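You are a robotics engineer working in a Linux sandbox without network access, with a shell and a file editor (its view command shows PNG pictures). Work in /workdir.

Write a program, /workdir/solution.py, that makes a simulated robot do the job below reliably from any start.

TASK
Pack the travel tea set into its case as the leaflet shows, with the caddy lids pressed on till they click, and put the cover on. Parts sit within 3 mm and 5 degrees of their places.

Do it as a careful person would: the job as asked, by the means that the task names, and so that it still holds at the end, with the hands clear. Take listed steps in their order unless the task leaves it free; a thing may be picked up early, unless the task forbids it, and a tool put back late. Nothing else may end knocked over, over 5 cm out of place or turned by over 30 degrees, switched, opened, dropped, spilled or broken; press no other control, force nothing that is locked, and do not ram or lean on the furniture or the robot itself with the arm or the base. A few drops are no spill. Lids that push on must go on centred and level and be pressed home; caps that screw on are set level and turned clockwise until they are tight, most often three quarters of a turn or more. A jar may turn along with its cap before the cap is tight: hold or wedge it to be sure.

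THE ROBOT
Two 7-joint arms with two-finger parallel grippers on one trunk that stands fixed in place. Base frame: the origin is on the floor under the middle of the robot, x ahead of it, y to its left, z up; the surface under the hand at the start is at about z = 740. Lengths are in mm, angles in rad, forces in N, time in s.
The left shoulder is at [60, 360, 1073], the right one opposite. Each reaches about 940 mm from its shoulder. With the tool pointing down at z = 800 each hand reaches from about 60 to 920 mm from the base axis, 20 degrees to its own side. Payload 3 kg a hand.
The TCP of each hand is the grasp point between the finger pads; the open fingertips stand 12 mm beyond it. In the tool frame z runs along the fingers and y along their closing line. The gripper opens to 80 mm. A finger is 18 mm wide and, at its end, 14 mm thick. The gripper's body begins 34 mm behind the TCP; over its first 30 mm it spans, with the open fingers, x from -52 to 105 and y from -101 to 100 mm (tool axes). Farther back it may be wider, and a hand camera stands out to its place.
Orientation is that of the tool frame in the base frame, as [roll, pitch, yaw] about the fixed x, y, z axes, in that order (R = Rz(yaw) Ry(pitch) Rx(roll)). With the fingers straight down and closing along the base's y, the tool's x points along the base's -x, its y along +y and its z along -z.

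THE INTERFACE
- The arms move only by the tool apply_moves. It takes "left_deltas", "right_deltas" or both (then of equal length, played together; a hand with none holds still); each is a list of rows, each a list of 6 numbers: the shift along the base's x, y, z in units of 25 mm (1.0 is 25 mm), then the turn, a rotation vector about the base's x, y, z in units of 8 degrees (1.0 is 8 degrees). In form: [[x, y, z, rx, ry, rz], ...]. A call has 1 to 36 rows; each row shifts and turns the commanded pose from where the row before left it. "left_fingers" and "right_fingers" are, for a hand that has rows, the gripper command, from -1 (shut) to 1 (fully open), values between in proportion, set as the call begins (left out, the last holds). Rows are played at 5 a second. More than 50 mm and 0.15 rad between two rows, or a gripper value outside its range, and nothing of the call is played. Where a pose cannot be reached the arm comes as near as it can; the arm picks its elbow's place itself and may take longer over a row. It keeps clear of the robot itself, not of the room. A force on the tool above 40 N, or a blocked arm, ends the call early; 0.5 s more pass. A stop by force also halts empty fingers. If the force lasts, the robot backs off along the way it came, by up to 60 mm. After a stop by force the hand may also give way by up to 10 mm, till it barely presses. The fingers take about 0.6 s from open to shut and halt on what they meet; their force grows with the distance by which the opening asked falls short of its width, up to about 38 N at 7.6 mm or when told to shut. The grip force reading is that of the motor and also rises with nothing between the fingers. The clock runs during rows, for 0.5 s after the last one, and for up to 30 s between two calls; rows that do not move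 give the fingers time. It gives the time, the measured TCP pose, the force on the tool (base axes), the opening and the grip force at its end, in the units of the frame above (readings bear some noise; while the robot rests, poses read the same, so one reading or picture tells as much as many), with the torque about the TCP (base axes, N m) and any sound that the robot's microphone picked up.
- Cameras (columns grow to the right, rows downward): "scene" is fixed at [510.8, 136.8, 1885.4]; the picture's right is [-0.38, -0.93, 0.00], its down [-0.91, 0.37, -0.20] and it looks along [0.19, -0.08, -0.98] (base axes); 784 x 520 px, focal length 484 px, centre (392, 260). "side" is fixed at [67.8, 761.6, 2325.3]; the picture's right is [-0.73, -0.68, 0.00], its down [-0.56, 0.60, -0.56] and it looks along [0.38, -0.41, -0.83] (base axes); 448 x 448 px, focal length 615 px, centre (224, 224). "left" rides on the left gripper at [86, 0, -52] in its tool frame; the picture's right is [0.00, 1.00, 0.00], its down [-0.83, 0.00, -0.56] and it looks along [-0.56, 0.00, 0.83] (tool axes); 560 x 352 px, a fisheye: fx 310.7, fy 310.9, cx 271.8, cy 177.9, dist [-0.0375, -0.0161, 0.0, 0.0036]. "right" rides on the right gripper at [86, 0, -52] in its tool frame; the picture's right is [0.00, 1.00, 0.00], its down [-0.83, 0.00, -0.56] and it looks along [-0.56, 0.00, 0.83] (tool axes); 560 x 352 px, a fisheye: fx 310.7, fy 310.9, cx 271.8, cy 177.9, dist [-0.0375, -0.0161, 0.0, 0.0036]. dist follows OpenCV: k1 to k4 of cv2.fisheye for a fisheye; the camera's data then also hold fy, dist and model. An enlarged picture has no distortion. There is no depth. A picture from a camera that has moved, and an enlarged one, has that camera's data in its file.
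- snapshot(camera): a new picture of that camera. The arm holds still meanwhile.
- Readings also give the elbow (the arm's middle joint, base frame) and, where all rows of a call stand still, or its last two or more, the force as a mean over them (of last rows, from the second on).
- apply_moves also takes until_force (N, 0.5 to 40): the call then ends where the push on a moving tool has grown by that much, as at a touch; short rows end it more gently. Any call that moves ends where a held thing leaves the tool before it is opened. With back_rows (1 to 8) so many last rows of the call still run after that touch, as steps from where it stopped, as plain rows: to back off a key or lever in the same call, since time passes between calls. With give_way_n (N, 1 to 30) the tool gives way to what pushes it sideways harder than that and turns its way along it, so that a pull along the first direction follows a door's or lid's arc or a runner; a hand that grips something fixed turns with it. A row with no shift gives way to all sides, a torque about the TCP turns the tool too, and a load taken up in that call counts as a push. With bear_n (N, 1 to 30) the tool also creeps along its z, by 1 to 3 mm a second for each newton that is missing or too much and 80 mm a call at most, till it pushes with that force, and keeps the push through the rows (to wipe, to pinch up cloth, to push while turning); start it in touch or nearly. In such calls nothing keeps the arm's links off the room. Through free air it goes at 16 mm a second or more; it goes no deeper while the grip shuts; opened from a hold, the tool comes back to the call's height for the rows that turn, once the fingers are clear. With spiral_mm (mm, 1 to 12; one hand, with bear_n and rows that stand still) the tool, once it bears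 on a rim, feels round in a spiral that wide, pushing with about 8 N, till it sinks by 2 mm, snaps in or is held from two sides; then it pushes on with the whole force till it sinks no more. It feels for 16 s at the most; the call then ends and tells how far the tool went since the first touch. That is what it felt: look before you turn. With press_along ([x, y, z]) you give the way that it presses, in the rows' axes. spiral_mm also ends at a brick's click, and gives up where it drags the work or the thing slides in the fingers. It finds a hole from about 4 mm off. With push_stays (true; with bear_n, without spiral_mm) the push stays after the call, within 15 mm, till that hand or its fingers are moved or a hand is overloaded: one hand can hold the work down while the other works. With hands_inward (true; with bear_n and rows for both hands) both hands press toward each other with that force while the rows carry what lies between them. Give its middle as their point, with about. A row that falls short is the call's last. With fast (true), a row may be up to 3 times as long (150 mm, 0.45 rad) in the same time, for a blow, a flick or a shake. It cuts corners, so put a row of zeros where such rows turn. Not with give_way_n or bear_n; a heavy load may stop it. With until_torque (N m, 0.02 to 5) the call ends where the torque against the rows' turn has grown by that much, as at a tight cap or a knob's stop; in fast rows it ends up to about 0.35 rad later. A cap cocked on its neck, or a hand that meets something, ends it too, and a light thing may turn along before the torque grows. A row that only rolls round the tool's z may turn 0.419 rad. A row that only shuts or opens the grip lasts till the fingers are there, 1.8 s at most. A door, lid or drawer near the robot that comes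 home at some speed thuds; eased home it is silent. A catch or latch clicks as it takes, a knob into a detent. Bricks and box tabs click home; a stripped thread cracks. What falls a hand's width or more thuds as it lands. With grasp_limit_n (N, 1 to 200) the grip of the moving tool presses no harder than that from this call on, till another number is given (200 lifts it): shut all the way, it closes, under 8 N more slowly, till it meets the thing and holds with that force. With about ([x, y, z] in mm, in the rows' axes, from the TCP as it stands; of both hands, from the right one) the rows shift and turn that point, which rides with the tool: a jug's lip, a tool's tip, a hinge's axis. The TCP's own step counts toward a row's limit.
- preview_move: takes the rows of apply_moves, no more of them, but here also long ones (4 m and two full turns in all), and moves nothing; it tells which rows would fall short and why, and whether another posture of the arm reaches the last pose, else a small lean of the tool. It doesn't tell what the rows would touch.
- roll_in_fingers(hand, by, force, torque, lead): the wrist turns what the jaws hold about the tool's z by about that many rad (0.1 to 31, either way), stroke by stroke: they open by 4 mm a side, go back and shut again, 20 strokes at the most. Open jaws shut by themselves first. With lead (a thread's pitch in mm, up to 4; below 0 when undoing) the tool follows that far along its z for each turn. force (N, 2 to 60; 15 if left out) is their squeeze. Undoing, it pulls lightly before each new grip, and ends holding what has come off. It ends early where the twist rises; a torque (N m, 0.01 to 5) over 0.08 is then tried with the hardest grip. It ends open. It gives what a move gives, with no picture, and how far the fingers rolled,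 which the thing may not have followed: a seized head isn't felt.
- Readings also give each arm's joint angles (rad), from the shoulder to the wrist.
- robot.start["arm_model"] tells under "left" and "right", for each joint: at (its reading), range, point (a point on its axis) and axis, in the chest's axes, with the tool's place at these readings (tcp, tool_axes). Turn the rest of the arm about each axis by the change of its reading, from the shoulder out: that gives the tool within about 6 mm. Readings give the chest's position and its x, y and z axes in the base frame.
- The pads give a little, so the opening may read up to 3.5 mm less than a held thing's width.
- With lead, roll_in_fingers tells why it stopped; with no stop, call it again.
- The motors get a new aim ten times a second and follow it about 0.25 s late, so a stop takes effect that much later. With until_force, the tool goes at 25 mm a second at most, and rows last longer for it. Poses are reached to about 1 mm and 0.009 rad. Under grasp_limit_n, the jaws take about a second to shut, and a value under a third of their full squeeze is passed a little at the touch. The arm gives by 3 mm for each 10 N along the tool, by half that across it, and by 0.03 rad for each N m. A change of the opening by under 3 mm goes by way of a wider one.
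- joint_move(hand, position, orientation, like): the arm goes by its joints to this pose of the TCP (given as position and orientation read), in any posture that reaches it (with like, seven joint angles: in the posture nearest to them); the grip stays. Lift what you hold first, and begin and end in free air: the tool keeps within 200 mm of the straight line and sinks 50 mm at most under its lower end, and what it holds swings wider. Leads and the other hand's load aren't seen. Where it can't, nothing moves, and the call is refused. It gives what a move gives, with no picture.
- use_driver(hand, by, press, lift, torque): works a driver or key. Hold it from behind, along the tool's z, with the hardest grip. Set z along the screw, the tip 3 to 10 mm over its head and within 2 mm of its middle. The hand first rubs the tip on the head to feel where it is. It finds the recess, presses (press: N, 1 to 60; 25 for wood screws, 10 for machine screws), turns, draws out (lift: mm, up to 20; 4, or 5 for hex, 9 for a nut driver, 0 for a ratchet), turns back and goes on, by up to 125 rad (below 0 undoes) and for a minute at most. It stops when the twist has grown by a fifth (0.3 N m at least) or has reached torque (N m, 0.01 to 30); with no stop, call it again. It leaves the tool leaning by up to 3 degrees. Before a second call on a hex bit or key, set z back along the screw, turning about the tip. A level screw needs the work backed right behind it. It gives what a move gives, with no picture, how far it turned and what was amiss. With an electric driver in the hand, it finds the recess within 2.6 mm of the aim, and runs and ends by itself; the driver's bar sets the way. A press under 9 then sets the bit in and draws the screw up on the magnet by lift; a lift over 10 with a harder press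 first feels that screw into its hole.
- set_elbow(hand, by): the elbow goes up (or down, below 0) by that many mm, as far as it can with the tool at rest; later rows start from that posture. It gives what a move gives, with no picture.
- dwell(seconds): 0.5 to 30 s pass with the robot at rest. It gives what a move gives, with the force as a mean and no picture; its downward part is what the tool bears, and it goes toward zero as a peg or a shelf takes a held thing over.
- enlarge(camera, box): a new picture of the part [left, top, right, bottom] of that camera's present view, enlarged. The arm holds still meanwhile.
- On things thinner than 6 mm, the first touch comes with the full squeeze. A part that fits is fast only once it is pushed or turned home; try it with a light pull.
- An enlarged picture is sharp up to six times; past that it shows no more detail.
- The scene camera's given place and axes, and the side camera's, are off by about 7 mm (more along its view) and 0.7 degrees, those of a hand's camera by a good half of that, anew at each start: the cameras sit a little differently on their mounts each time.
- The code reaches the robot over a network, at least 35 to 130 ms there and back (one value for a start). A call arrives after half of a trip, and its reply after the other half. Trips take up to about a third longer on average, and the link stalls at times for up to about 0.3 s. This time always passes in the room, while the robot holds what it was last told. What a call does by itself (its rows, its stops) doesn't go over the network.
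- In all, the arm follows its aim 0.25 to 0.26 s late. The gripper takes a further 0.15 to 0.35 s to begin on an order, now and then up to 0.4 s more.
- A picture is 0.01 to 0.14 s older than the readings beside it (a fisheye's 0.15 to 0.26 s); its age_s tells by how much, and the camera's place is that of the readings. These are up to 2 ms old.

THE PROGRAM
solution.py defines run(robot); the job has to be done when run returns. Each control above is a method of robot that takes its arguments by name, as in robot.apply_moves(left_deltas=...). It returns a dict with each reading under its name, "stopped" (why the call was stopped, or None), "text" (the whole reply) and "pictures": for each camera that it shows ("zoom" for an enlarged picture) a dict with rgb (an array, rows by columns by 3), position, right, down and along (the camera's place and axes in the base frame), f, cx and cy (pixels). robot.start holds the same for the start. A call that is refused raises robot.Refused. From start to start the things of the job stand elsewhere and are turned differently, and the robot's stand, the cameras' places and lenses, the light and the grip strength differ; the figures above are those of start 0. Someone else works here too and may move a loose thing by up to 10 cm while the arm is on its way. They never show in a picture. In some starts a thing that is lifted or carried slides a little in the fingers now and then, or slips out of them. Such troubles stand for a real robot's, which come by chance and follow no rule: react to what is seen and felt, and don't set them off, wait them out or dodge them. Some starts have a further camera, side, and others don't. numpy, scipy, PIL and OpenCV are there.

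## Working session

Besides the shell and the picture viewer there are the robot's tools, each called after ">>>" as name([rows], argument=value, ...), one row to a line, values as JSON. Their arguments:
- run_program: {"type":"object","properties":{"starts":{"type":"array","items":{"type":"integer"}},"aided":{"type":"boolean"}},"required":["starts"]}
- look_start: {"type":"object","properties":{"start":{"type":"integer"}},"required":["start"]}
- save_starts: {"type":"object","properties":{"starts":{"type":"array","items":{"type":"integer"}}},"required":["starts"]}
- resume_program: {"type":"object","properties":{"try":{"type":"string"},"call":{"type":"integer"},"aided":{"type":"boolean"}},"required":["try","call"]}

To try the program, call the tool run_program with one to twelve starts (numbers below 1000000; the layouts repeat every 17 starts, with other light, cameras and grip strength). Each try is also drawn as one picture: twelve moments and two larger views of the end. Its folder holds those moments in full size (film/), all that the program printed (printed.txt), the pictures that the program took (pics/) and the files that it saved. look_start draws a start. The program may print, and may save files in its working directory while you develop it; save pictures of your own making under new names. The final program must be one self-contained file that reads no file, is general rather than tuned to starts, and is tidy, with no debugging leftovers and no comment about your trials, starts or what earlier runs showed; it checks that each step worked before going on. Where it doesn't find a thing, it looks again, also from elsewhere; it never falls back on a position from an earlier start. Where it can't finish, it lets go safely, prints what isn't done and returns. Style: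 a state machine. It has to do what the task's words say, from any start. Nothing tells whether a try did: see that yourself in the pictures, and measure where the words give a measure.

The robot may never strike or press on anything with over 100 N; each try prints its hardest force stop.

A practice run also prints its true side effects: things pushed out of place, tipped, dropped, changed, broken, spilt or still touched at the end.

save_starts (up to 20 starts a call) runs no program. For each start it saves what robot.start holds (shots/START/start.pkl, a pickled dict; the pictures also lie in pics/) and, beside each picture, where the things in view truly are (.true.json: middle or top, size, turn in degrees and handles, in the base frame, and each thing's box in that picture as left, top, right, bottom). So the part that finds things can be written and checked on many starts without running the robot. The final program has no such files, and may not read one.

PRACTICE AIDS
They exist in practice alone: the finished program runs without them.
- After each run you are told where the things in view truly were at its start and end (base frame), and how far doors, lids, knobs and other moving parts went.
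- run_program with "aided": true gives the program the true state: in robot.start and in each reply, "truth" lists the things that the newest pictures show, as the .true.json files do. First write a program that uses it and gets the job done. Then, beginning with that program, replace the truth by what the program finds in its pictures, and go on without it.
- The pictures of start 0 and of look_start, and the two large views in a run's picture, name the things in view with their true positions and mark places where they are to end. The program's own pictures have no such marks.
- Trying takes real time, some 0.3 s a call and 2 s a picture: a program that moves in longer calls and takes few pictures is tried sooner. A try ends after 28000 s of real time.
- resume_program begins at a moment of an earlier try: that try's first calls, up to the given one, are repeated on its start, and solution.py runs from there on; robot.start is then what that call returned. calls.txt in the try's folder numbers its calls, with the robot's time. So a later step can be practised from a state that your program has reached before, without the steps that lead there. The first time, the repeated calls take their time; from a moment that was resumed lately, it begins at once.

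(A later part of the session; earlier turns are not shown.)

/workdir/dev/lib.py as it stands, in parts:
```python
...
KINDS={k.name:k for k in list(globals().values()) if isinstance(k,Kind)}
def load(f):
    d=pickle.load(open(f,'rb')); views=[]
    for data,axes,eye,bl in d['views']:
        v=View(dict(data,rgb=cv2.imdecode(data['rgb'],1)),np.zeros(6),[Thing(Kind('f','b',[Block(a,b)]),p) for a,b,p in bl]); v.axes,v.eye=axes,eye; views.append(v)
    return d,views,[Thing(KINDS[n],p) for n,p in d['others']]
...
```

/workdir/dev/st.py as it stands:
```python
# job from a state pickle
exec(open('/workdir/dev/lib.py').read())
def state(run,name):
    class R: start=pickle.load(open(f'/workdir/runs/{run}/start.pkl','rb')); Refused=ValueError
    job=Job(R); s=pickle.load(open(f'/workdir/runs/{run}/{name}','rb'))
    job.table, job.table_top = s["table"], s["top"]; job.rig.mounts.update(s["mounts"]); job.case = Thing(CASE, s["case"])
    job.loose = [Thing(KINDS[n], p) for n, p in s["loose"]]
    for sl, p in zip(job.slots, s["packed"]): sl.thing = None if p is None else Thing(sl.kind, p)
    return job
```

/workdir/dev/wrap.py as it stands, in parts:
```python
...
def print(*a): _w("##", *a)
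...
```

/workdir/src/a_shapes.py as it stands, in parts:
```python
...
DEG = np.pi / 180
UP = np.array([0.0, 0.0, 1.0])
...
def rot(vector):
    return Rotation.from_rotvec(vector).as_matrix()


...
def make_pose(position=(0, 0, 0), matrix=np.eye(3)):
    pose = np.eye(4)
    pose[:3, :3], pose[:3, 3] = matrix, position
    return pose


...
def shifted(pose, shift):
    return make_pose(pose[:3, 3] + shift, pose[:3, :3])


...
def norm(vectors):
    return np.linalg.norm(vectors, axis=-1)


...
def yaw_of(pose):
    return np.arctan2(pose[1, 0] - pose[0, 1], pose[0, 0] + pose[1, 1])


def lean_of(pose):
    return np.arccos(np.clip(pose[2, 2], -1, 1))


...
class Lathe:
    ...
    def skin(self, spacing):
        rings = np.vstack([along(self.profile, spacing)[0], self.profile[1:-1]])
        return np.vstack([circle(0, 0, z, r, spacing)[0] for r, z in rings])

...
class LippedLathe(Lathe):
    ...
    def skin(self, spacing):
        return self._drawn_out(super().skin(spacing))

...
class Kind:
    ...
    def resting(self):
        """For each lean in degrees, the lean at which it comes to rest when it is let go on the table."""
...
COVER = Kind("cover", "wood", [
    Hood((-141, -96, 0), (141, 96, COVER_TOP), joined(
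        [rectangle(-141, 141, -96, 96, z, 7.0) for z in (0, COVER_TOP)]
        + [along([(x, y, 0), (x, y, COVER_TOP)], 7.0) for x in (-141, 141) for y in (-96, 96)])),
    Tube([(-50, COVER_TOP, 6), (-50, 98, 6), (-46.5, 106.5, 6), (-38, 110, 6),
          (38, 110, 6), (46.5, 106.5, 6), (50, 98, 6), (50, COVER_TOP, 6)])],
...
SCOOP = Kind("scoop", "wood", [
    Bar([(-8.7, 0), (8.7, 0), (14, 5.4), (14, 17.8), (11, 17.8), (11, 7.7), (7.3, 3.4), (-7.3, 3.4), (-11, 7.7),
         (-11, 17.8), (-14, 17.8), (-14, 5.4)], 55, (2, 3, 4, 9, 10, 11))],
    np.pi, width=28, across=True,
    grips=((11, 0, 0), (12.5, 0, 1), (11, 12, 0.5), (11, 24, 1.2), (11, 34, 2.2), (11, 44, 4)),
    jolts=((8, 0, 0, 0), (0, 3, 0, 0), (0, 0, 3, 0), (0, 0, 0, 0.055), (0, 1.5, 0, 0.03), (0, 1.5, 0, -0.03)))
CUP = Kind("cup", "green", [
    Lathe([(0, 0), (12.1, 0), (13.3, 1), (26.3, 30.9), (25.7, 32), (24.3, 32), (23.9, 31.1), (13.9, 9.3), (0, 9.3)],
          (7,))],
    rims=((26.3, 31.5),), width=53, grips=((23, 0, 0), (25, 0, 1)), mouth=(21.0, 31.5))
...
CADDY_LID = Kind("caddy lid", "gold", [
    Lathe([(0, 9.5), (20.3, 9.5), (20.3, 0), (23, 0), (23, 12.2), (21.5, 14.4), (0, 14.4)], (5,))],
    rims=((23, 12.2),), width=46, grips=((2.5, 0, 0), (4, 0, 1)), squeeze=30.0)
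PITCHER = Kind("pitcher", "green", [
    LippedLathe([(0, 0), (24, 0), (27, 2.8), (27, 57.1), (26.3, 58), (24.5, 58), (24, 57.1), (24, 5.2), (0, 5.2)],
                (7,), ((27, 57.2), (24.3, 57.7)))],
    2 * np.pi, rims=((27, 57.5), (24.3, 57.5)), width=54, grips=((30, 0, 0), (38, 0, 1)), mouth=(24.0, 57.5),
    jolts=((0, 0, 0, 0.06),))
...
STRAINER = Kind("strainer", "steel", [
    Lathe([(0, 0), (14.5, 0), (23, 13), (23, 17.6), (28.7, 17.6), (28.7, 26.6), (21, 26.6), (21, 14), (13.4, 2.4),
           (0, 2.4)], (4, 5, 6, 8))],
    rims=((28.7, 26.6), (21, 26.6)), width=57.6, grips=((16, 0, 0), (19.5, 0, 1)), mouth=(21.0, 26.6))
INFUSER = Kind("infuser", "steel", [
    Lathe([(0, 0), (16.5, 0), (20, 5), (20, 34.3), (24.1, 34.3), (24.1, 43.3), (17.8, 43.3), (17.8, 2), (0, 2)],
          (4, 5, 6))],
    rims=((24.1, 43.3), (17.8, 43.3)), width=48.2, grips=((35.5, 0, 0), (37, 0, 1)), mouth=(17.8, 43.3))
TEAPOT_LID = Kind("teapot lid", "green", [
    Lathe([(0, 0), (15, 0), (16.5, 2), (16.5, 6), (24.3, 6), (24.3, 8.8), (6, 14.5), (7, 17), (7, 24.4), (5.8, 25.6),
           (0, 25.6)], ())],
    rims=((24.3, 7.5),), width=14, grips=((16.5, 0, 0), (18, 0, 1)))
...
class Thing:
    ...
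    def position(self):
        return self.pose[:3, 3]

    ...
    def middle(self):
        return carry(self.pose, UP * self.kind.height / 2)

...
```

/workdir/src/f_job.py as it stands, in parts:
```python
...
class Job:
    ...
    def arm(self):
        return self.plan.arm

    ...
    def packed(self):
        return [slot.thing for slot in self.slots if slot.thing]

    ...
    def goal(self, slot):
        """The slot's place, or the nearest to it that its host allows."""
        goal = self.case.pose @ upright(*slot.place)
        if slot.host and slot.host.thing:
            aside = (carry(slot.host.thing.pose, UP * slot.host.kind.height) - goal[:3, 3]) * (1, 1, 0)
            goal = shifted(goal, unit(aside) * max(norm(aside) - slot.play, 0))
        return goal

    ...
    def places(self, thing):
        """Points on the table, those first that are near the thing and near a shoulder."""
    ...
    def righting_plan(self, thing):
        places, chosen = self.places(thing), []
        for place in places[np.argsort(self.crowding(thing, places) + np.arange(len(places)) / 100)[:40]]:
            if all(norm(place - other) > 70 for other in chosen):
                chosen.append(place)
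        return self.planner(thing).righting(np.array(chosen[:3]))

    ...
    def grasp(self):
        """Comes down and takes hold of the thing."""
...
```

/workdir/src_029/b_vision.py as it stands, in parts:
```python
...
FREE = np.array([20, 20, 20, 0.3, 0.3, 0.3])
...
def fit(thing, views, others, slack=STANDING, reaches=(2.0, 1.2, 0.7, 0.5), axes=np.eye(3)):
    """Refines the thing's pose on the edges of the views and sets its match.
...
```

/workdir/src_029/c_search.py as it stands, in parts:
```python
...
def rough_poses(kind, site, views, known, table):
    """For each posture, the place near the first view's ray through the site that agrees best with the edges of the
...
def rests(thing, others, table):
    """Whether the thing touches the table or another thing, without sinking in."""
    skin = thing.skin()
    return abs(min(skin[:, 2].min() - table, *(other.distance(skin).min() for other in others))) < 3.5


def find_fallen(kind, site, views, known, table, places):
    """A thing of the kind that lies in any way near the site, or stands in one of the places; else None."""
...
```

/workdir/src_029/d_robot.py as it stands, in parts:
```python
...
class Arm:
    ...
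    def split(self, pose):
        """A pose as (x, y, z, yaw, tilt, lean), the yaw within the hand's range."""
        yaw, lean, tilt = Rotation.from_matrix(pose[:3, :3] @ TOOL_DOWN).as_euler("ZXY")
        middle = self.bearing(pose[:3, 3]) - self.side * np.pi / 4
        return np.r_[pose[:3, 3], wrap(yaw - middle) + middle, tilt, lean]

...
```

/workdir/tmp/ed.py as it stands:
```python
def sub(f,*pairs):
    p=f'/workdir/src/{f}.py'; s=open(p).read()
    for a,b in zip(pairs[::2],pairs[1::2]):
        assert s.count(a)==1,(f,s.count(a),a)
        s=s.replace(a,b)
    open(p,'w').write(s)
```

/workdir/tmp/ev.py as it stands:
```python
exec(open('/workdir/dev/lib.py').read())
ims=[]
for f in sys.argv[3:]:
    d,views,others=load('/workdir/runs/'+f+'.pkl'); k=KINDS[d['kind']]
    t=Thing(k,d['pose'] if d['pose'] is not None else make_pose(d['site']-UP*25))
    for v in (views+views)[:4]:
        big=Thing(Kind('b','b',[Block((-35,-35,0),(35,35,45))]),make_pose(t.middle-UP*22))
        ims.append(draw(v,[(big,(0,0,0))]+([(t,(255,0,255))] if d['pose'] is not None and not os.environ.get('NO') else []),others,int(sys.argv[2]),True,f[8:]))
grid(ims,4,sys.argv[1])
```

View /workdir/tmp/a.png

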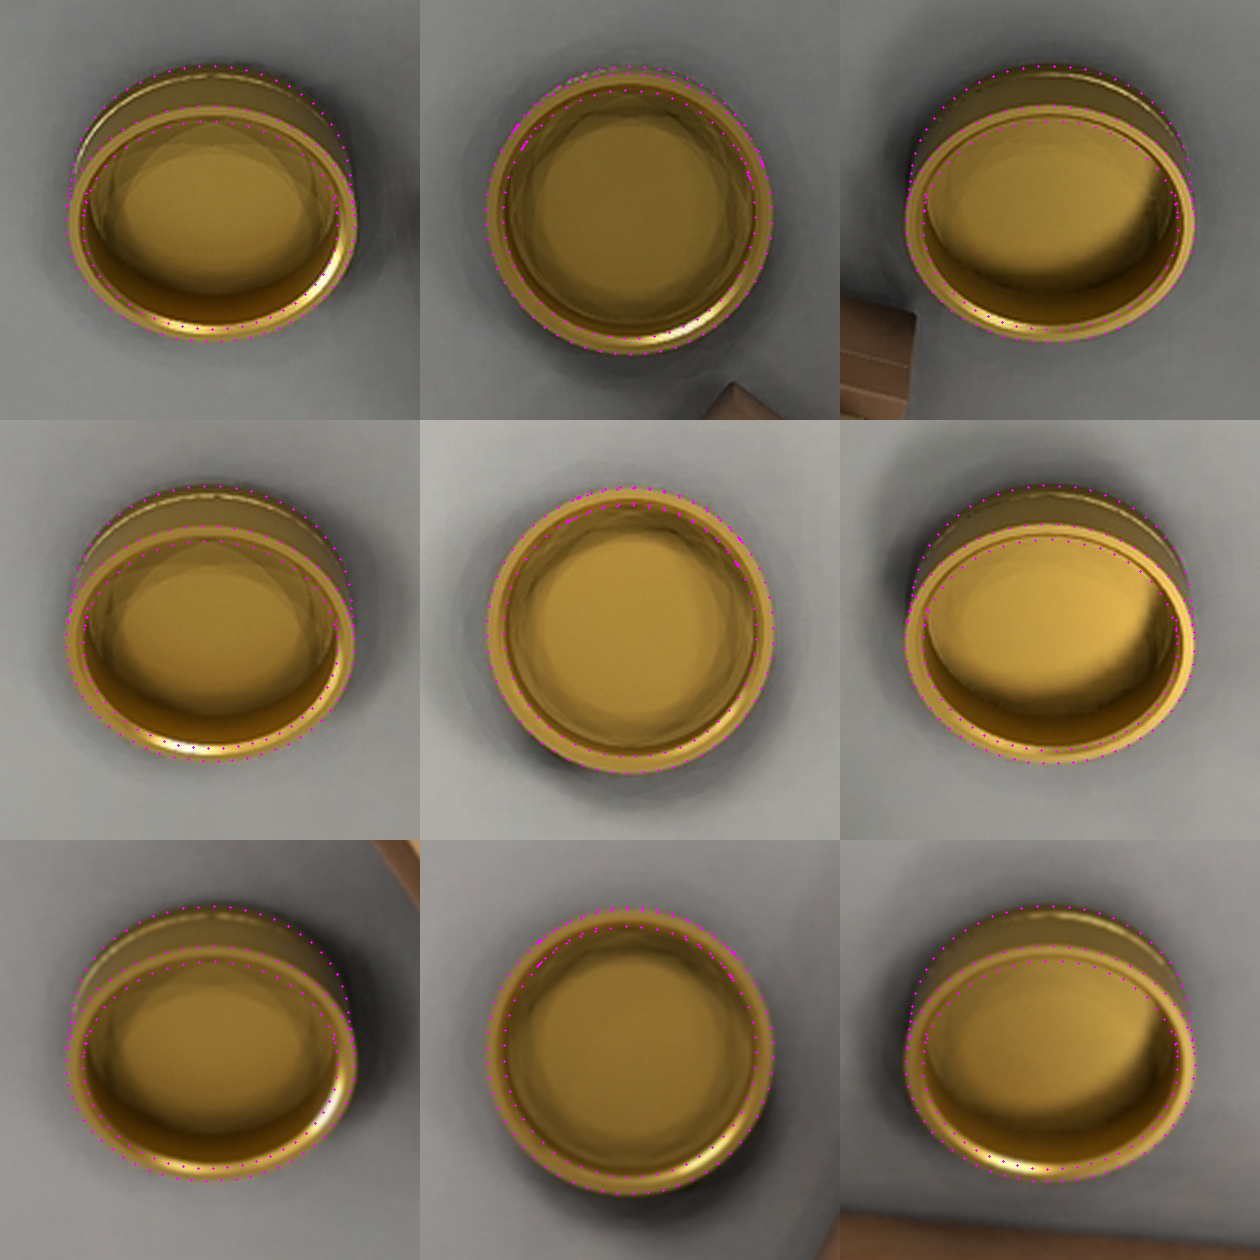

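```bash
cd /workdir/tmp && python - <<'E'
from ed import sub
sub("a_shapes", "(21.5, 14.4), (0, 14.4)], (5,))]", "(21.5, 14.4), (0, 14.4)], (2, 3, 5))]")
sub("c_search", '''    poses = rough_poses(kind.body, site, views, known, table)
    flip = make_pose(UP * kind.height, np.diag([1.0, -1.0, -1.0]))
    trials = [Thing(kind.body, pose) for pose in poses[:10] + [pose @ flip for pose in poses[:2]] + places]
    for trial in trials:
        fit(trial, views, known, FREE, (5, 4, 3, 2, 1.2, 0.7, 0.5))
    trials = [trial for trial in trials if rests(trial, known, table)]
''', '''    flip = make_pose(UP * kind.height, np.diag([1.0, -1.0, -1.0]))
    trials = [Thing(kind.body, pose) for pose in rough_poses(kind.body, site, views, known, table)[:10] + places]
    for trial in trials:
        fit(trial, views, known, FREE, (5, 4, 3, 2, 1.2, 0.7, 0.5))
    for pose in [trial.pose for trial in sorted(trials, key=lambda trial: -trial.match)[:3]] + places[:1]:
        trials.append(Thing(kind.body, pose @ flip))
        fit(trials[-1], views, known, FREE, (3, 2, 1.2, 0.7, 0.5))
    trials = [trial for trial in trials if rests(trial, known, table)]
''')
E
cd /workdir; cat > tmp/ff2.py <<'E'
exec(open('/workdir/dev/lib.py').read())
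for f in sys.argv[1:]:
    d,views,known=load(f); kind=KINDS[d['kind']]; t0=time.time()
    r=find_fallen(kind,d['site'],views,known,d['table'],d['places']); o=d['pose'] is not None and Thing(kind,d['pose'])
    same = (not r and not o) or (r and o and norm(r.middle-o.middle)<1.5 and abs(lean_of(r.pose)-lean_of(o.pose))<4*DEG and r.pose[:3,2]@o.pose[:3,2]>0.99)
    print('same' if same else 'DIFF',f[9:],'old',o and (o.middle.round(1),round(lean_of(o.pose)/DEG)),'new',r and (r.middle.round(1),round(lean_of(r.pose)/DEG),round(r.match,2)),round(time.time()-t0),flush=True)
E
F=$(ls runs/030_start{139,143,144}/e*.pkl runs/030_start142/e{069,075,132,243,286,326}*.pkl runs/030_start141/e{109,133,155}*.pkl runs/030_start134/e{116,156,202}*.pkl runs/030_start136/e{101,107,282,383}*.pkl runs/030_start140/e{076,106,311,340}*.pkl); echo $F | wc -w; export OMP_NUM_THREADS=1 OPENBLAS_NUM_THREADS=1; time (echo $F | xargs -n 27 -P2 python tmp/ff2.py > tmp/ff2.out); sort tmp/ff2.out | sed 's/array//g' | cut -c1-170
```

```text
53
DIFF start139/e376_caddy_lid.pkl old (([ 733.8, -241.6,  745.8]), 4) new (([ 733.7, -242. ,  746.8]), 179, 0.77) 10
DIFF start139/e418_caddy_lid.pkl old (([ 733.8, -240.8,  744.2]), 1) new (([ 733.6, -240.9,  746.8]), 179, 0.78) 10
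DIFF start142/e075_pitcher.pkl old False new (([ 777. , -378.9,  766.7]), 90, 0.85) 14
DIFF start142/e243_pitcher.pkl old (([ 777. , -379.2,  766.4]), 90) new (([ 776.9, -379.2,  766.5]), 91, 0.77) 18
DIFF start142/e286_pitcher.pkl old (([ 796. , -420.4,  767.3]), 86) new (([ 794.6, -419.5,  766.3]), 90, 0.8) 18
DIFF start143/e281_caddy_lid.pkl old (([ 697.8, -237.6,  746.8]), 7) new (([ 698. , -238.5,  746.6]), 179, 0.77) 11
DIFF start143/e370_caddy_lid.pkl old (([ 710.2, -289.8,  744.1]), 0) new (([ 710. , -290. ,  746.7]), 179, 0.78) 11
DIFF start143/e411_caddy_lid.pkl old (([ 711.1, -288.8,  745.7]), 4) new (([ 710.9, -289.2,  746.7]), 180, 0.8) 10
DIFF start144/e333_caddy_lid.pkl old (([ 641.7, -317. ,  748. ]), 3) new (([ 641.6, -317.8,  746.8]), 179, 0.68) 8
DIFF start144/e377_caddy_lid.pkl old (([ 696.6, -250.5,  745.8]), 4) new (([ 696.4, -251.2,  746.5]), 179, 0.66) 9
DIFF start144/e396_caddy_lid.pkl old (([ 625.4, -259.5,  746.3]), 4) new (([ 625.1, -260.1,  746.8]), 178, 0.69) 8
DIFF start144/e432_caddy_lid.pkl old (([ 773., -164.,  822.]), 5) new (([ 772.6, -163.6,  823.6]), 178, 0.57) 10
same start134/e116_caddy_lid.pkl old (([ 690.3, -239.2,  746.9]), 2) new (([ 690.3, -239.2,  746.9]), 1, 0.76) 11
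same start134/e156_caddy_lid.pkl old (([ 741.6, -279.5,  747.3]), 3) new (([ 741.4, -279.4,  747.6]), 2, 0.67) 10
same start134/e202_scoop.pkl old (([782.5, -33. , 780.9]), 26) new (([782.5, -33. , 780.9]), 26, 0.7) 26
same start136/e101_cup.pkl old (([665.6, 154. , 756.3]), 1) new (([665.6, 154. , 756.3]), 1, 0.71) 10
same start136/e107_cup.pkl old (([684.8, 235.4, 758.6]), 66) new (([684.8, 235.4, 758.6]), 66, 0.8) 11
same start136/e282_cup.pkl old (([ 856. , -305.5,  758.3]), 66) new (([ 856. , -305.5,  758.3]), 66, 0.88) 9
same start136/e383_strainer.pkl old (([ 797.7, -567.5,  753.4]), 1) new (([ 797.7, -567.5,  753.4]), 1, 0.76) 13
same start139/e092_blue_caddy.pkl old (([ 798.8, -185.1,  789.3]), 122) new (([ 798.8, -185.1,  789.3]), 122, 0.59) 12
same start139/e121_blue_caddy.pkl old (([660.9,  13.9, 760.6]), 92) new (([660.9,  13.9, 760.6]), 92, 0.58) 9
same start139/e146_blue_caddy.pkl old (([651.6, -37.3, 761.3]), 92) new (([651.6, -37.3, 761.3]), 92, 0.57) 9
same start139/e185_blue_caddy.pkl old (([652.3, -37.8, 761.1]), 92) new (([652.3, -37.8, 761.1]), 92, 0.57) 10
same start139/e217_blue_caddy.pkl old (([669.3, -67.8, 770.1]), 179) new (([669.6, -67.9, 769.3]), 178, 0.64) 13
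same start139/e250_blue_caddy.pkl old (([675.8, -23.9, 761.2]), 90) new (([675.8, -23.9, 761.2]), 90, 0.76) 10
same start139/e281_blue_caddy.pkl old (([664.9, -20.3, 769. ]), 0) new (([664.9, -20.3, 769. ]), 0, 0.67) 9
same start139/e316_blue_caddy.pkl old (([663.1, -21.7, 769.1]), 0) new (([663.1, -21.7, 769.1]), 0, 0.73) 9
same start140/e076_cup.pkl old (([697.4,  52.4, 792.3]), 0) new (([697.4,  52.4, 792.3]), 0, 0.72) 10
same start140/e106_cup.pkl old (([721.3,  37.1, 774.2]), 0) new (([721.3,  37.1, 774.2]), 0, 0.69) 10
same start140/e311_cup.pkl old (([712.4, 101.6, 757.6]), 6) new (([712.4, 101.6, 757.6]), 6, 0.73) 9
same start140/e340_cup.pkl old (([721.5,  37.1, 783.4]), 1) new (([721.5,  37.1, 783.4]), 1, 0.68) 11
same start141/e109_strainer.pkl old (([ 827.5, -208.8,  765.3]), 70) new (([ 827.5, -208.8,  765.3]), 70, 0.72) 13
same start141/e133_strainer.pkl old (([ 829.1, -402.8,  753.6]), 1) new (([ 829.1, -402.8,  753.6]), 1, 0.81) 11
same start141/e155_strainer.pkl old (([ 841.7, -216. ,  756.1]), 12) new (([ 841.7, -216. ,  756.1]), 12, 0.85) 13
same start142/e069_teapot_lid.pkl old (([ 830.6, -261.6,  752.6]), 1) new (([ 830.6, -261.6,  752.6]), 1, 0.77) 7
same start142/e132_teapot.pkl old (([808.3,  -5.5, 783.3]), 0) new (([808.3,  -5.5, 783.3]), 0, 0.86) 29
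same start142/e326_pitcher.pkl old False new None 25
same start143/e061_blue_caddy.pkl old (([ 755.4, -234.8,  769.8]), 0) new (([ 755.4, -234.8,  769.8]), 0, 0.73) 13
same start143/e091_blue_caddy.pkl old (([ 713. , -144.1,  793.8]), 55) new (([ 713. , -144.1,  793.8]), 55, 0.85) 12
same start143/e120_blue_caddy.pkl old (([639.9,  46.4, 769.5]), 0) new (([639.9,  46.4, 769.4]), 0, 0.6) 11
same start143/e150_blue_caddy.pkl old (([ 712.1, -154.9,  787. ]), 0) new (([ 712.1, -154.9,  787. ]), 0, 0.81) 12
same start143/e177_blue_caddy.pkl old (([ 711.6, -155.4,  787.3]), 1) new (([ 711.6, -155.4,  787.3]), 1, 0.77) 12
same start143/e218_red_caddy.pkl old (([ 811.6, -169.5,  785.2]), 0) new (([ 811.6, -169.5,  785.2]), 0, 0.67) 11
same start143/e242_red_caddy.pkl old (([ 811.3, -168.6,  787. ]), 0) new (([ 811.3, -168.6,  787. ]), 0, 0.78) 13
same start143/e306_caddy_lid.pkl old (([ 686.1, -228.6,  747.5]), 2) new (([ 686.1, -228.6,  747.5]), 2, 0.74) 10
same start143/e331_caddy_lid.pkl old (([ 683. , -288.4,  747.1]), 2) new (([ 683. , -288.4,  747.1]), 2, 0.79) 9
same start144/e088_red_caddy.pkl old (([ 773.1, -173.2,  792.4]), 49) new (([ 773.1, -173.2,  792.4]), 49, 0.57) 11
same start144/e120_red_caddy.pkl old (([ 910.6, -134.6,  769.2]), 0) new (([ 910.6, -134.7,  769.2]), 0, 0.68) 9
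same start144/e148_blue_caddy.pkl old (([ 709.8, -275.9,  769.3]), 0) new (([ 709.8, -275.9,  769.3]), 0, 0.66) 10
same start144/e175_blue_caddy.pkl old (([ 673.6, -170.8,  787. ]), 3) new (([ 673.6, -170.8,  787. ]), 3, 0.69) 12
same start144/e203_blue_caddy.pkl old (([ 679.9, -163.1,  794.4]), 37) new (([ 679.9, -163.1,  794.4]), 37, 0.81) 10
same start144/e232_blue_caddy.pkl old (([ 759.6, -408.7,  769.4]), 0) new (([ 759.6, -408.7,  769.4]), 0, 0.68) 9
same start144/e286_red_caddy.pkl old (([ 772.3, -182.4,  805.5]), 0) new (([ 772.3, -182.4,  805.5]), 0, 0.71) 10
real	5m19.507s
user	9m45.576s
sys	0m10.306s
```

```bash
cd /workdir && python tmp/ev.py tmp/a.png 300 030_start139/e121_blue_caddy 030_start139/e217_blue_caddy 030_start139/e250_blue_caddy 030_start144/e088_red_caddy 028_start120/e218_blue_caddy
```

```text
(no output)
```

View /workdir/tmp/a.png

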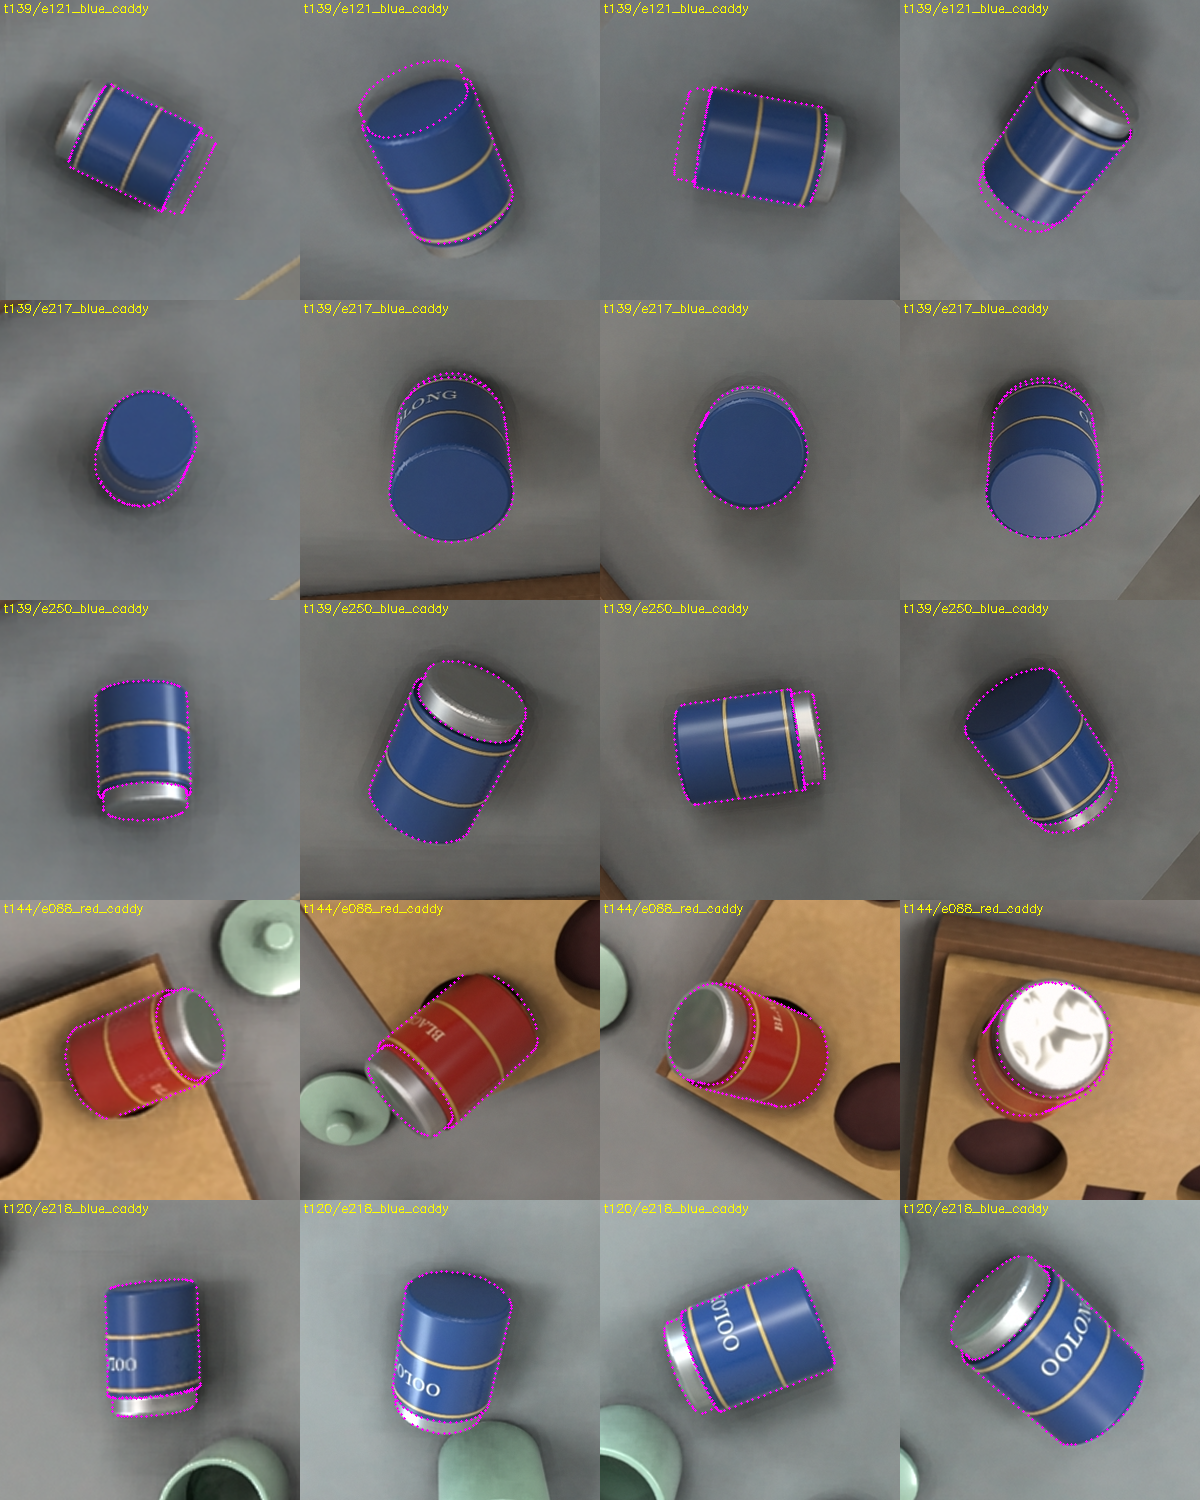

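```bash
cd /workdir/tmp && python - <<'E'
from ed import sub
sub("c_search", '''    flip = make_pose(UP * kind.height, np.diag([1.0, -1.0, -1.0]))
    trials = [Thing''', '''    flips = [make_pose(UP * (kind.height + off), np.diag([1.0, -1.0, -1.0])) for off in (-8, 0, 8)]
    trials = [Thing''', '''    for pose in [trial.pose for trial in sorted(trials, key=lambda trial: -trial.match)[:3]] + places[:1]:
        trials.append(Thing(kind.body, pose @ flip))
        fit(trials[-1], views, known, FREE, (3, 2, 1.2, 0.7, 0.5))
''', '''    for pose in [trial.pose for trial in sorted(trials, key=lambda trial: -trial.match)[:2]] + places[:1]:
        for flip in flips:
            trials.append(Thing(kind.body, pose @ flip))
            fit(trials[-1], views, known, FREE, (3, 2, 1.2, 0.7, 0.5))
''')
E
cd /workdir; F=$(ls runs/030_start139/e{092,121,146,185,376}*.pkl runs/030_start143/e{281,331}*.pkl runs/030_start142/e243*.pkl runs/030_start144/e{333,432}*.pkl); export OMP_NUM_THREADS=1 OPENBLAS_NUM_THREADS=1; echo $F | xargs -n 5 -P2 python tmp/ff2.py | sort | sed 's/array//g' | cut -c1-170
cat > tmp/r1.py <<'E'
exec(open('/workdir/dev/st.py').read())
import glob
run='030_start143'
job=state(run,os.path.basename(sorted(glob.glob(f'/workdir/runs/{run}/s*_survey.pkl'))[-1]))
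print([(t.kind.name,t.position.round()) for t in job.loose if t.kind is CADDY_LID], [s.name for s in job.slots if s.thing])
print(CADDY_LID.resting[::6])
job.loose=[t for t in job.loose if t.kind not in (CUP,CADDY_LID,SCOOP)]
for x,y in ((710,-290),(640,-320),(690,-400)):
  for lean in (180,90):
    R=rot(np.array([0,lean*DEG,0])); t=Thing(CADDY_LID,make_pose((x,y,0),R)); t.pose=shifted(t.pose,UP*(job.table-t.skin()[:,2].min()))
    job.loose.append(t); t0=time.time(); p=job.righting_plan(t); job.loose.remove(t)
    print(x,y,lean,p and (p.arm.name,round(p.cost,1),round(lean_of(p.goal)/DEG),p.goal[:3,3].round(),p.grasp[:3,3].round(1),(p.arm.split(t.pose@p.grasp)[3:]/DEG).round(),(p.arm.split(p.goal@p.grasp)[3:]/DEG).round()),round(time.time()-t0,1))
E
python tmp/r1.py
```

```text
DIFF start139/e092_blue_caddy.pkl old (([ 798.8, -185.1,  789.3]), 122) new (([ 795.7, -190.5,  793.2]), 59, 0.73) 12
DIFF start139/e121_blue_caddy.pkl old (([660.9,  13.9, 760.6]), 92) new (([668.1,  18.4, 761.9]), 90, 0.74) 9
DIFF start139/e146_blue_caddy.pkl old (([651.6, -37.3, 761.3]), 92) new (([658.7, -32.5, 761. ]), 90, 0.72) 9
DIFF start139/e185_blue_caddy.pkl old (([652.3, -37.8, 761.1]), 92) new (([659.3, -33. , 760.6]), 90, 0.72) 9
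DIFF start139/e376_caddy_lid.pkl old (([ 733.8, -241.6,  745.8]), 4) new (([ 733.7, -242. ,  746.8]), 179, 0.77) 10
DIFF start142/e243_pitcher.pkl old (([ 777. , -379.2,  766.4]), 90) new (([ 776.9, -379.2,  766.5]), 91, 0.77) 15
DIFF start143/e281_caddy_lid.pkl old (([ 697.8, -237.6,  746.8]), 7) new (([ 698. , -238.5,  746.6]), 179, 0.77) 10
DIFF start144/e333_caddy_lid.pkl old (([ 641.7, -317. ,  748. ]), 3) new (([ 641.6, -317.8,  746.8]), 179, 0.68) 9
DIFF start144/e432_caddy_lid.pkl old (([ 773., -164.,  822.]), 5) new (([ 772.6, -163.6,  823.6]), 178, 0.57) 11
same start143/e331_caddy_lid.pkl old (([ 683. , -288.4,  747.1]), 2) new (([ 683. , -288.4,  747.1]), 2, 0.79) 9
[('caddy lid', array([ 811., -169.,  808.]))] ['blue caddy', 'red caddy', 'lid of the blue caddy']
[  0   0   0   0   0   0   0   0   0   0   0   0  90  90  90  90  90 180 180 180 180 180 180 180 180 180 180 180 180 180 180]
710 -290 180 ('right', np.float64(47.3), 179, array([ 710., -435.,  755.]), array([-0.1,  0.3, -3. ]), array([75.,  5.,  0.]), array([0., 6., 0.])) 0.6
710 -290 90 ('right', np.float64(4.1), 47, array([ 707., -440.,  757.]), array([-2.7,  0. , 13.5]), array([ 0., 25.,  0.]), array([ 60., -18.,   0.])) 0.4
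640 -320 180 ('right', np.float64(47.3), 179, array([ 710., -435.,  755.]), array([-0.2,  0.2, -3. ]), array([37.,  5.,  0.]), array([0., 6., 0.])) 0.5
640 -320 90 ('right', np.float64(4.1), 47, array([ 707., -440.,  757.]), array([-2.7,  0. , 13.5]), array([ 0., 25.,  0.]), array([ 60., -18.,   0.])) 0.5
690 -400 180 ('right', np.float64(47.2), 179, array([ 710., -435.,  755.]), array([-0.2,  0.1, -3. ]), array([30.,  5.,  0.]), array([0., 6., 0.])) 0.4
690 -400 90 ('right', np.float64(4.0), 47, array([ 707., -440.,  757.]), array([-2.7,  0. , 13.5]), array([ 0., 25.,  0.]), array([ 60., -18.,   0.])) 0.5
```

```bash
cd /workdir; cat > tmp/r2.py <<'E'
exec(open('/workdir/dev/st.py').read())
import glob
FL=np.diag([1.,-1,-1])
def show(t,p): return p and (p.arm.name,round(float(p.cost),1),'lean',round(lean_of(p.goal)/DEG),'rest',int(t.kind.resting[round(lean_of(p.goal)/DEG)]),p.goal[:3,3].round(),p.grasp[:3,3].round(1),(p.arm.split(t.pose@p.grasp)[3:]/DEG).round(),(p.arm.split(p.goal@p.grasp)[3:]/DEG).round())
def st(run,n):
    for f in sorted(glob.glob(f'/workdir/runs/{run}/s*_verify.pkl')):
        job=state(run,os.path.basename(f))
        if len(job.packed())>=n: return job
for run in ['029_start122','029_start123','029_start124','029_start125','029_start129','029_start130']:
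    job=st(run,9); print(run,job.case.position.round(),round(yaw_of(job.case.pose)/DEG))
    lid=next(t for t in job.loose if t.kind is CADDY_LID); job.loose.remove(lid)
    for s in job.slots[7:9]:
        t=Thing(CADDY_LID,make_pose(s.thing.position+UP*(59+14.4),FL)); job.loose.append(t); p=job.righting_plan(t); job.loose.remove(t)
        print('   ',s.name,show(t,p))
job=st('029_start122',13)
for k in (STRAINER,INFUSER,TEAPOT_LID,CUP,PITCHER):
    print(k.name,sorted(set(k.resting.tolist())))
    for lean in sorted(set(k.resting.tolist()))[1:]:
      for x,y in ((800,-330),(880,-400)):
        R=rot(np.array([0,lean*DEG,0])); t=Thing(k,make_pose((x,y,0),R)); t.pose=shifted(t.pose,UP*(job.table-t.skin()[:,2].min()))
        keep=job.loose; job.loose=[o for o in keep if o.kind is COVER]+[t]; p=job.righting_plan(t); job.loose=keep
        print('   ',lean,x,y,show(t,p))
E
python tmp/r2.py 2>&1 | sed 's/array//g' | cut -c1-190
```

```text
029_start122 [766. -67. 740.] -96
    blue caddy ('right', 35.1, 'lean', 83, 'rest', 91, ([ 667., -410.,  763.]), ([ 0.3,  2.4, -1.7]), ([ 98., -55.,   0.]), ([-0., 42.,  0.]))
    red caddy ('right', 35.0, 'lean', 83, 'rest', 91, ([ 667., -410.,  763.]), ([-0.3,  2.4, -1.7]), ([ 82., -55.,   0.]), ([-0., 42.,  0.]))
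029_start123 [785. -56. 740.] -86
    blue caddy ('right', 35.8, 'lean', 87, 'rest', 91, ([ 689., -441.,  763.]), ([ 0. ,  2.1, -2.1]), ([ 90., -45.,  -0.]), ([-60.,  48.,   0.]))
    red caddy ('right', 35.8, 'lean', 87, 'rest', 91, ([ 689., -441.,  763.]), ([-0.5,  2. , -2.1]), ([ 75., -45.,   0.]), ([-60.,  48.,   0.]))
029_start124 [771. -59. 740.] -82
    blue caddy ('right', 35.6, 'lean', 83, 'rest', 91, ([ 691., -406.,  763.]), ([ 0. ,  2.5, -1.7]), ([ 90., -55.,   0.]), ([30., 42.,  0.]))
    red caddy ('right', 35.5, 'lean', 83, 'rest', 91, ([ 691., -406.,  763.]), ([-0.3,  2.4, -1.7]), ([ 82., -55.,   0.]), ([30., 42.,  0.]))
029_start125 [751. -69. 740.] -94
    blue caddy ('left', 35.7, 'lean', 87, 'rest', 91, ([664., 209., 763.]), ([-2. ,  0.5, -2.1]), ([ 15., -45.,   0.]), ([-60.,  48.,   0.]))
    red caddy ('right', 37.6, 'lean', 87, 'rest', 91, ([ 735., -467.,  763.]), ([-0.3,  2.1, -2.1]), ([ 82., -45.,   0.]), ([-90.,  48.,   0.]))
029_start129 [785. -75. 740.] -93
    blue caddy ('left', 35.8, 'lean', 87, 'rest', 91, ([664., 184., 763.]), ([-2.1,  0. , -2.1]), ([  0., -45.,   0.]), ([-60.,  48.,   0.]))
    red caddy ('right', 42.0, 'lean', 87, 'rest', 91, ([678., 190., 763.]), ([-0.3,  2.1, -2.1]), ([ 82., -45.,   0.]), ([180.,  48.,   0.]))
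029_start130 [763. -65. 740.] -91
    blue caddy ('right', 34.4, 'lean', 87, 'rest', 91, ([ 642., -385.,  763.]), ([ 0. ,  2.1, -2.1]), ([ 90., -45.,  -0.]), ([-0., 48.,  0.]))
    red caddy ('right', 35.0, 'lean', 83, 'rest', 91, ([ 667., -410.,  763.]), ([-0.3,  2.4, -1.7]), ([ 82., -55.,   0.]), ([-0., 42.,  0.]))
strainer [0, 50, 51, 180]
    50 800 -330 ('right', 2.4, 'lean', 27, 'rest', 0, ([ 757., -415.,  747.]), ([-2.1,  0. , 19.7]), ([0., 5., 0.]), ([ 60., -18.,   0.]))
    50 880 -400 ('right', 5.7, 'lean', 29, 'rest', 0, ([ 713., -329.,  747.]), ([-2.7,  0. , 18.9]), ([180.,  15.,   0.]), ([60., 36., -0.]))
    51 800 -330 ('right', 2.5, 'lean', 27, 'rest', 0, ([ 757., -415.,  747.]), ([-2.1,  0. , 19.7]), ([0., 6., 0.]), ([ 60., -18.,   0.]))
    51 880 -400 ('right', 6.0, 'lean', 29, 'rest', 0, ([ 713., -329.,  747.]), ([-2.7,  0. , 18.9]), ([180.,  14.,   0.]), ([60., 36., -0.]))
    180 800 -330 ('right', 31.7, 'lean', 95, 'rest', 51, ([ 692., -346.,  771.]), ([ 0.5, -1.2, 10.9]), ([ 67., -25.,  -0.]), ([-60.,  60.,   0.]))
    180 880 -400 ('right', 31.9, 'lean', 95, 'rest', 51, ([ 717., -424.,  771.]), ([ 1.1, -0.6, 10.9]), ([ 30., -25.,   0.]), ([60., 60.,  0.]))
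infuser [0, 81, 82, 180]
    81 800 -330 ('right', 7.3, 'lean', 25, 'rest', 0, ([ 760., -401.,  747.]), ([-3. ,  0. , 34.6]), ([180.,   4.,   0.]), ([90., 60.,  0.]))
    81 880 -400 ('right', 30.9, 'lean', 81, 'rest', 81, ([ 729., -446.,  759.]), ([-2.9,  0. , 33.5]), ([  0., -24.,   0.]), ([150., -24.,   0.]))
    82 800 -330 ('right', 7.3, 'lean', 25, 'rest', 0, ([ 760., -401.,  747.]), ([-3. ,  0. , 34.6]), ([180.,   3.,   0.]), ([90., 60.,  0.]))
    82 880 -400 ('right', 31.1, 'lean', 81, 'rest', 81, ([ 729., -446.,  759.]), ([-2.9,  0. , 33.5]), ([  0., -23.,   0.]), ([150., -24.,   0.]))
    180 800 -330 ('right', 33.5, 'lean', 119, 'rest', 81, ([ 704., -335.,  782.]), ([ 0.5, -1.2, 27.6]), ([ 67., -25.,  -0.]), ([-0., 36.,  0.]))
    180 880 -400 ('right', 33.8, 'lean', 119, 'rest', 81, ([ 729., -335.,  782.]), ([ 1.1, -0.6, 27.6]), ([ 30., -25.,   0.]), ([-0., 36.,  0.]))
teapot lid [0, 138, 139, 180]
    138 800 -330 ('right', 10.2, 'lean', 71, 'rest', 0, ([ 760., -398.,  761.]), ([-2.5,  0. ,  4.3]), ([180., -13.,   0.]), ([90., 54., -0.]))
    138 880 -400 ('right', 40.9, 'lean', 143, 'rest', 139, ([ 717., -439.,  764.]), ([-1.3,  0. ,  3.3]), ([ -0., -17.,   0.]), ([150., -12.,   0.]))
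    139 800 -330 ('right', 11.0, 'lean', 71, 'rest', 0, ([ 760., -398.,  761.]), ([-2.4, -0.3,  4.3]), ([174., -14.,  -5.]), ([90., 54.,  0.]))
    139 880 -400 ('right', 41.0, 'lean', 143, 'rest', 139, ([ 717., -439.,  764.]), ([-1.3,  0. ,  3.3]), ([  0., -16.,   0.]), ([150., -12.,   0.]))
    180 800 -330 ('right', 39.7, 'lean', 141, 'rest', 139, ([ 693., -335.,  764.]), ([ 0.5, -0.6,  3.1]), ([ 52., -15.,   0.]), ([ 0., 24.,  0.]))
    180 880 -400 ('right', 39.9, 'lean', 141, 'rest', 139, ([ 718., -435.,  764.]), ([ 0.8, -0.1,  3.1]), ([  8., -15.,   0.]), ([-0., 24.,  0.]))
cup [0, 66, 67, 180]
    66 800 -330 ('right', 5.7, 'lean', 17, 'rest', 0, ([ 687., -331.,  744.]), ([-2.7,  0. , 32.2]), ([180.,  -1.,   0.]), ([60., 48., -0.]))
    66 880 -400 ('right', 28.3, 'lean', 71, 'rest', 67, ([ 723., -443.,  755.]), ([-3. ,  0. , 30.6]), ([  0., -29.,   0.]), ([150., -24.,   0.]))
    67 800 -330 ('right', 5.8, 'lean', 17, 'rest', 0, ([ 687., -331.,  744.]), ([-2.7,  0. , 32.2]), ([180.,  -2.,   0.]), ([60., 48., -0.]))
    67 880 -400 ('right', 28.2, 'lean', 71, 'rest', 67, ([ 723., -443.,  755.]), ([-3. ,  0. , 30.6]), ([  0., -28.,   0.]), ([150., -24.,   0.]))
    180 800 -330 ('right', 38.3, 'lean', 95, 'rest', 67, ([ 693., -349.,  769.]), ([ 0.5, -1.2, 16.2]), ([ 67., -25.,  -0.]), ([-60.,  60.,   0.]))
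    180 880 -400 ('right', 38.4, 'lean', 95, 'rest', 67, ([ 718., -421.,  769.]), ([ 1.1, -0.6, 16.2]), ([ 30., -25.,   0.]), ([60., 60.,  0.]))
pitcher [0, 42, 43, 89, 90, 180]
    42 800 -330 ('right', 2.7, 'lean', 27, 'rest', 0, ([ 753., -371.,  751.]), ([-2.1,  0. , 41.1]), ([ 0., -3.,  0.]), ([ 60., -18.,   0.]))
    42 880 -400 ('right', 5.0, 'lean', 23, 'rest', 0, ([ 710., -346.,  750.]), ([-2.7,  0. , 40.3]), ([  0., -23.,   0.]), ([ 90., -42.,   0.]))
    43 800 -330 ('right', 2.7, 'lean', 27, 'rest', 0, ([ 753., -371.,  751.]), ([-2.1,  0. , 41.1]), ([ 0., -2.,  0.]), ([ 60., -18.,   0.]))
    43 880 -400 ('right', 5.0, 'lean', 23, 'rest', 0, ([ 710., -346.,  750.]), ([-2.7,  0. , 40.3]), ([  0., -22.,   0.]), ([ 90., -42.,   0.]))
    89 800 -330 ('right', 7.0, 'lean', 25, 'rest', 0, ([ 710., -398.,  750.]), ([-3. ,  0. , 30.2]), ([180.,  -4.,   0.]), ([90., 60.,  0.]))
    89 880 -400 ('right', 31.5, 'lean', 91, 'rest', 89, ([ 735., -449.,  773.]), ([-2.7,  0. , 28.7]), ([  0., -26.,   0.]), ([150., -24.,   0.]))
    90 800 -330 ('right', 7.2, 'lean', 25, 'rest', 0, ([ 710., -398.,  750.]), ([-3. ,  0. , 21.2]), ([180.,  -5.,   0.]), ([90., 60.,  0.]))
    90 880 -400 ('right', 31.5, 'lean', 91, 'rest', 89, ([ 735., -449.,  773.]), ([-2.7,  0. , 28.7]), ([  0., -25.,   0.]), ([150., -24.,   0.]))
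    180 800 -330 ('right', 32.0, 'lean', 125, 'rest', 89, ([ 734., -410.,  795.]), ([ 0.5, -1.2, 27.2]), ([ 67., -25.,  -0.]), ([ 0., 30.,  0.]))
    180 880 -400 ('right', 32.0, 'lean', 125, 'rest', 89, ([ 734., -335.,  795.]), ([ 1. , -0.8, 27.2]), ([ 37., -25.,   0.]), ([ 0., 30.,  0.]))
```

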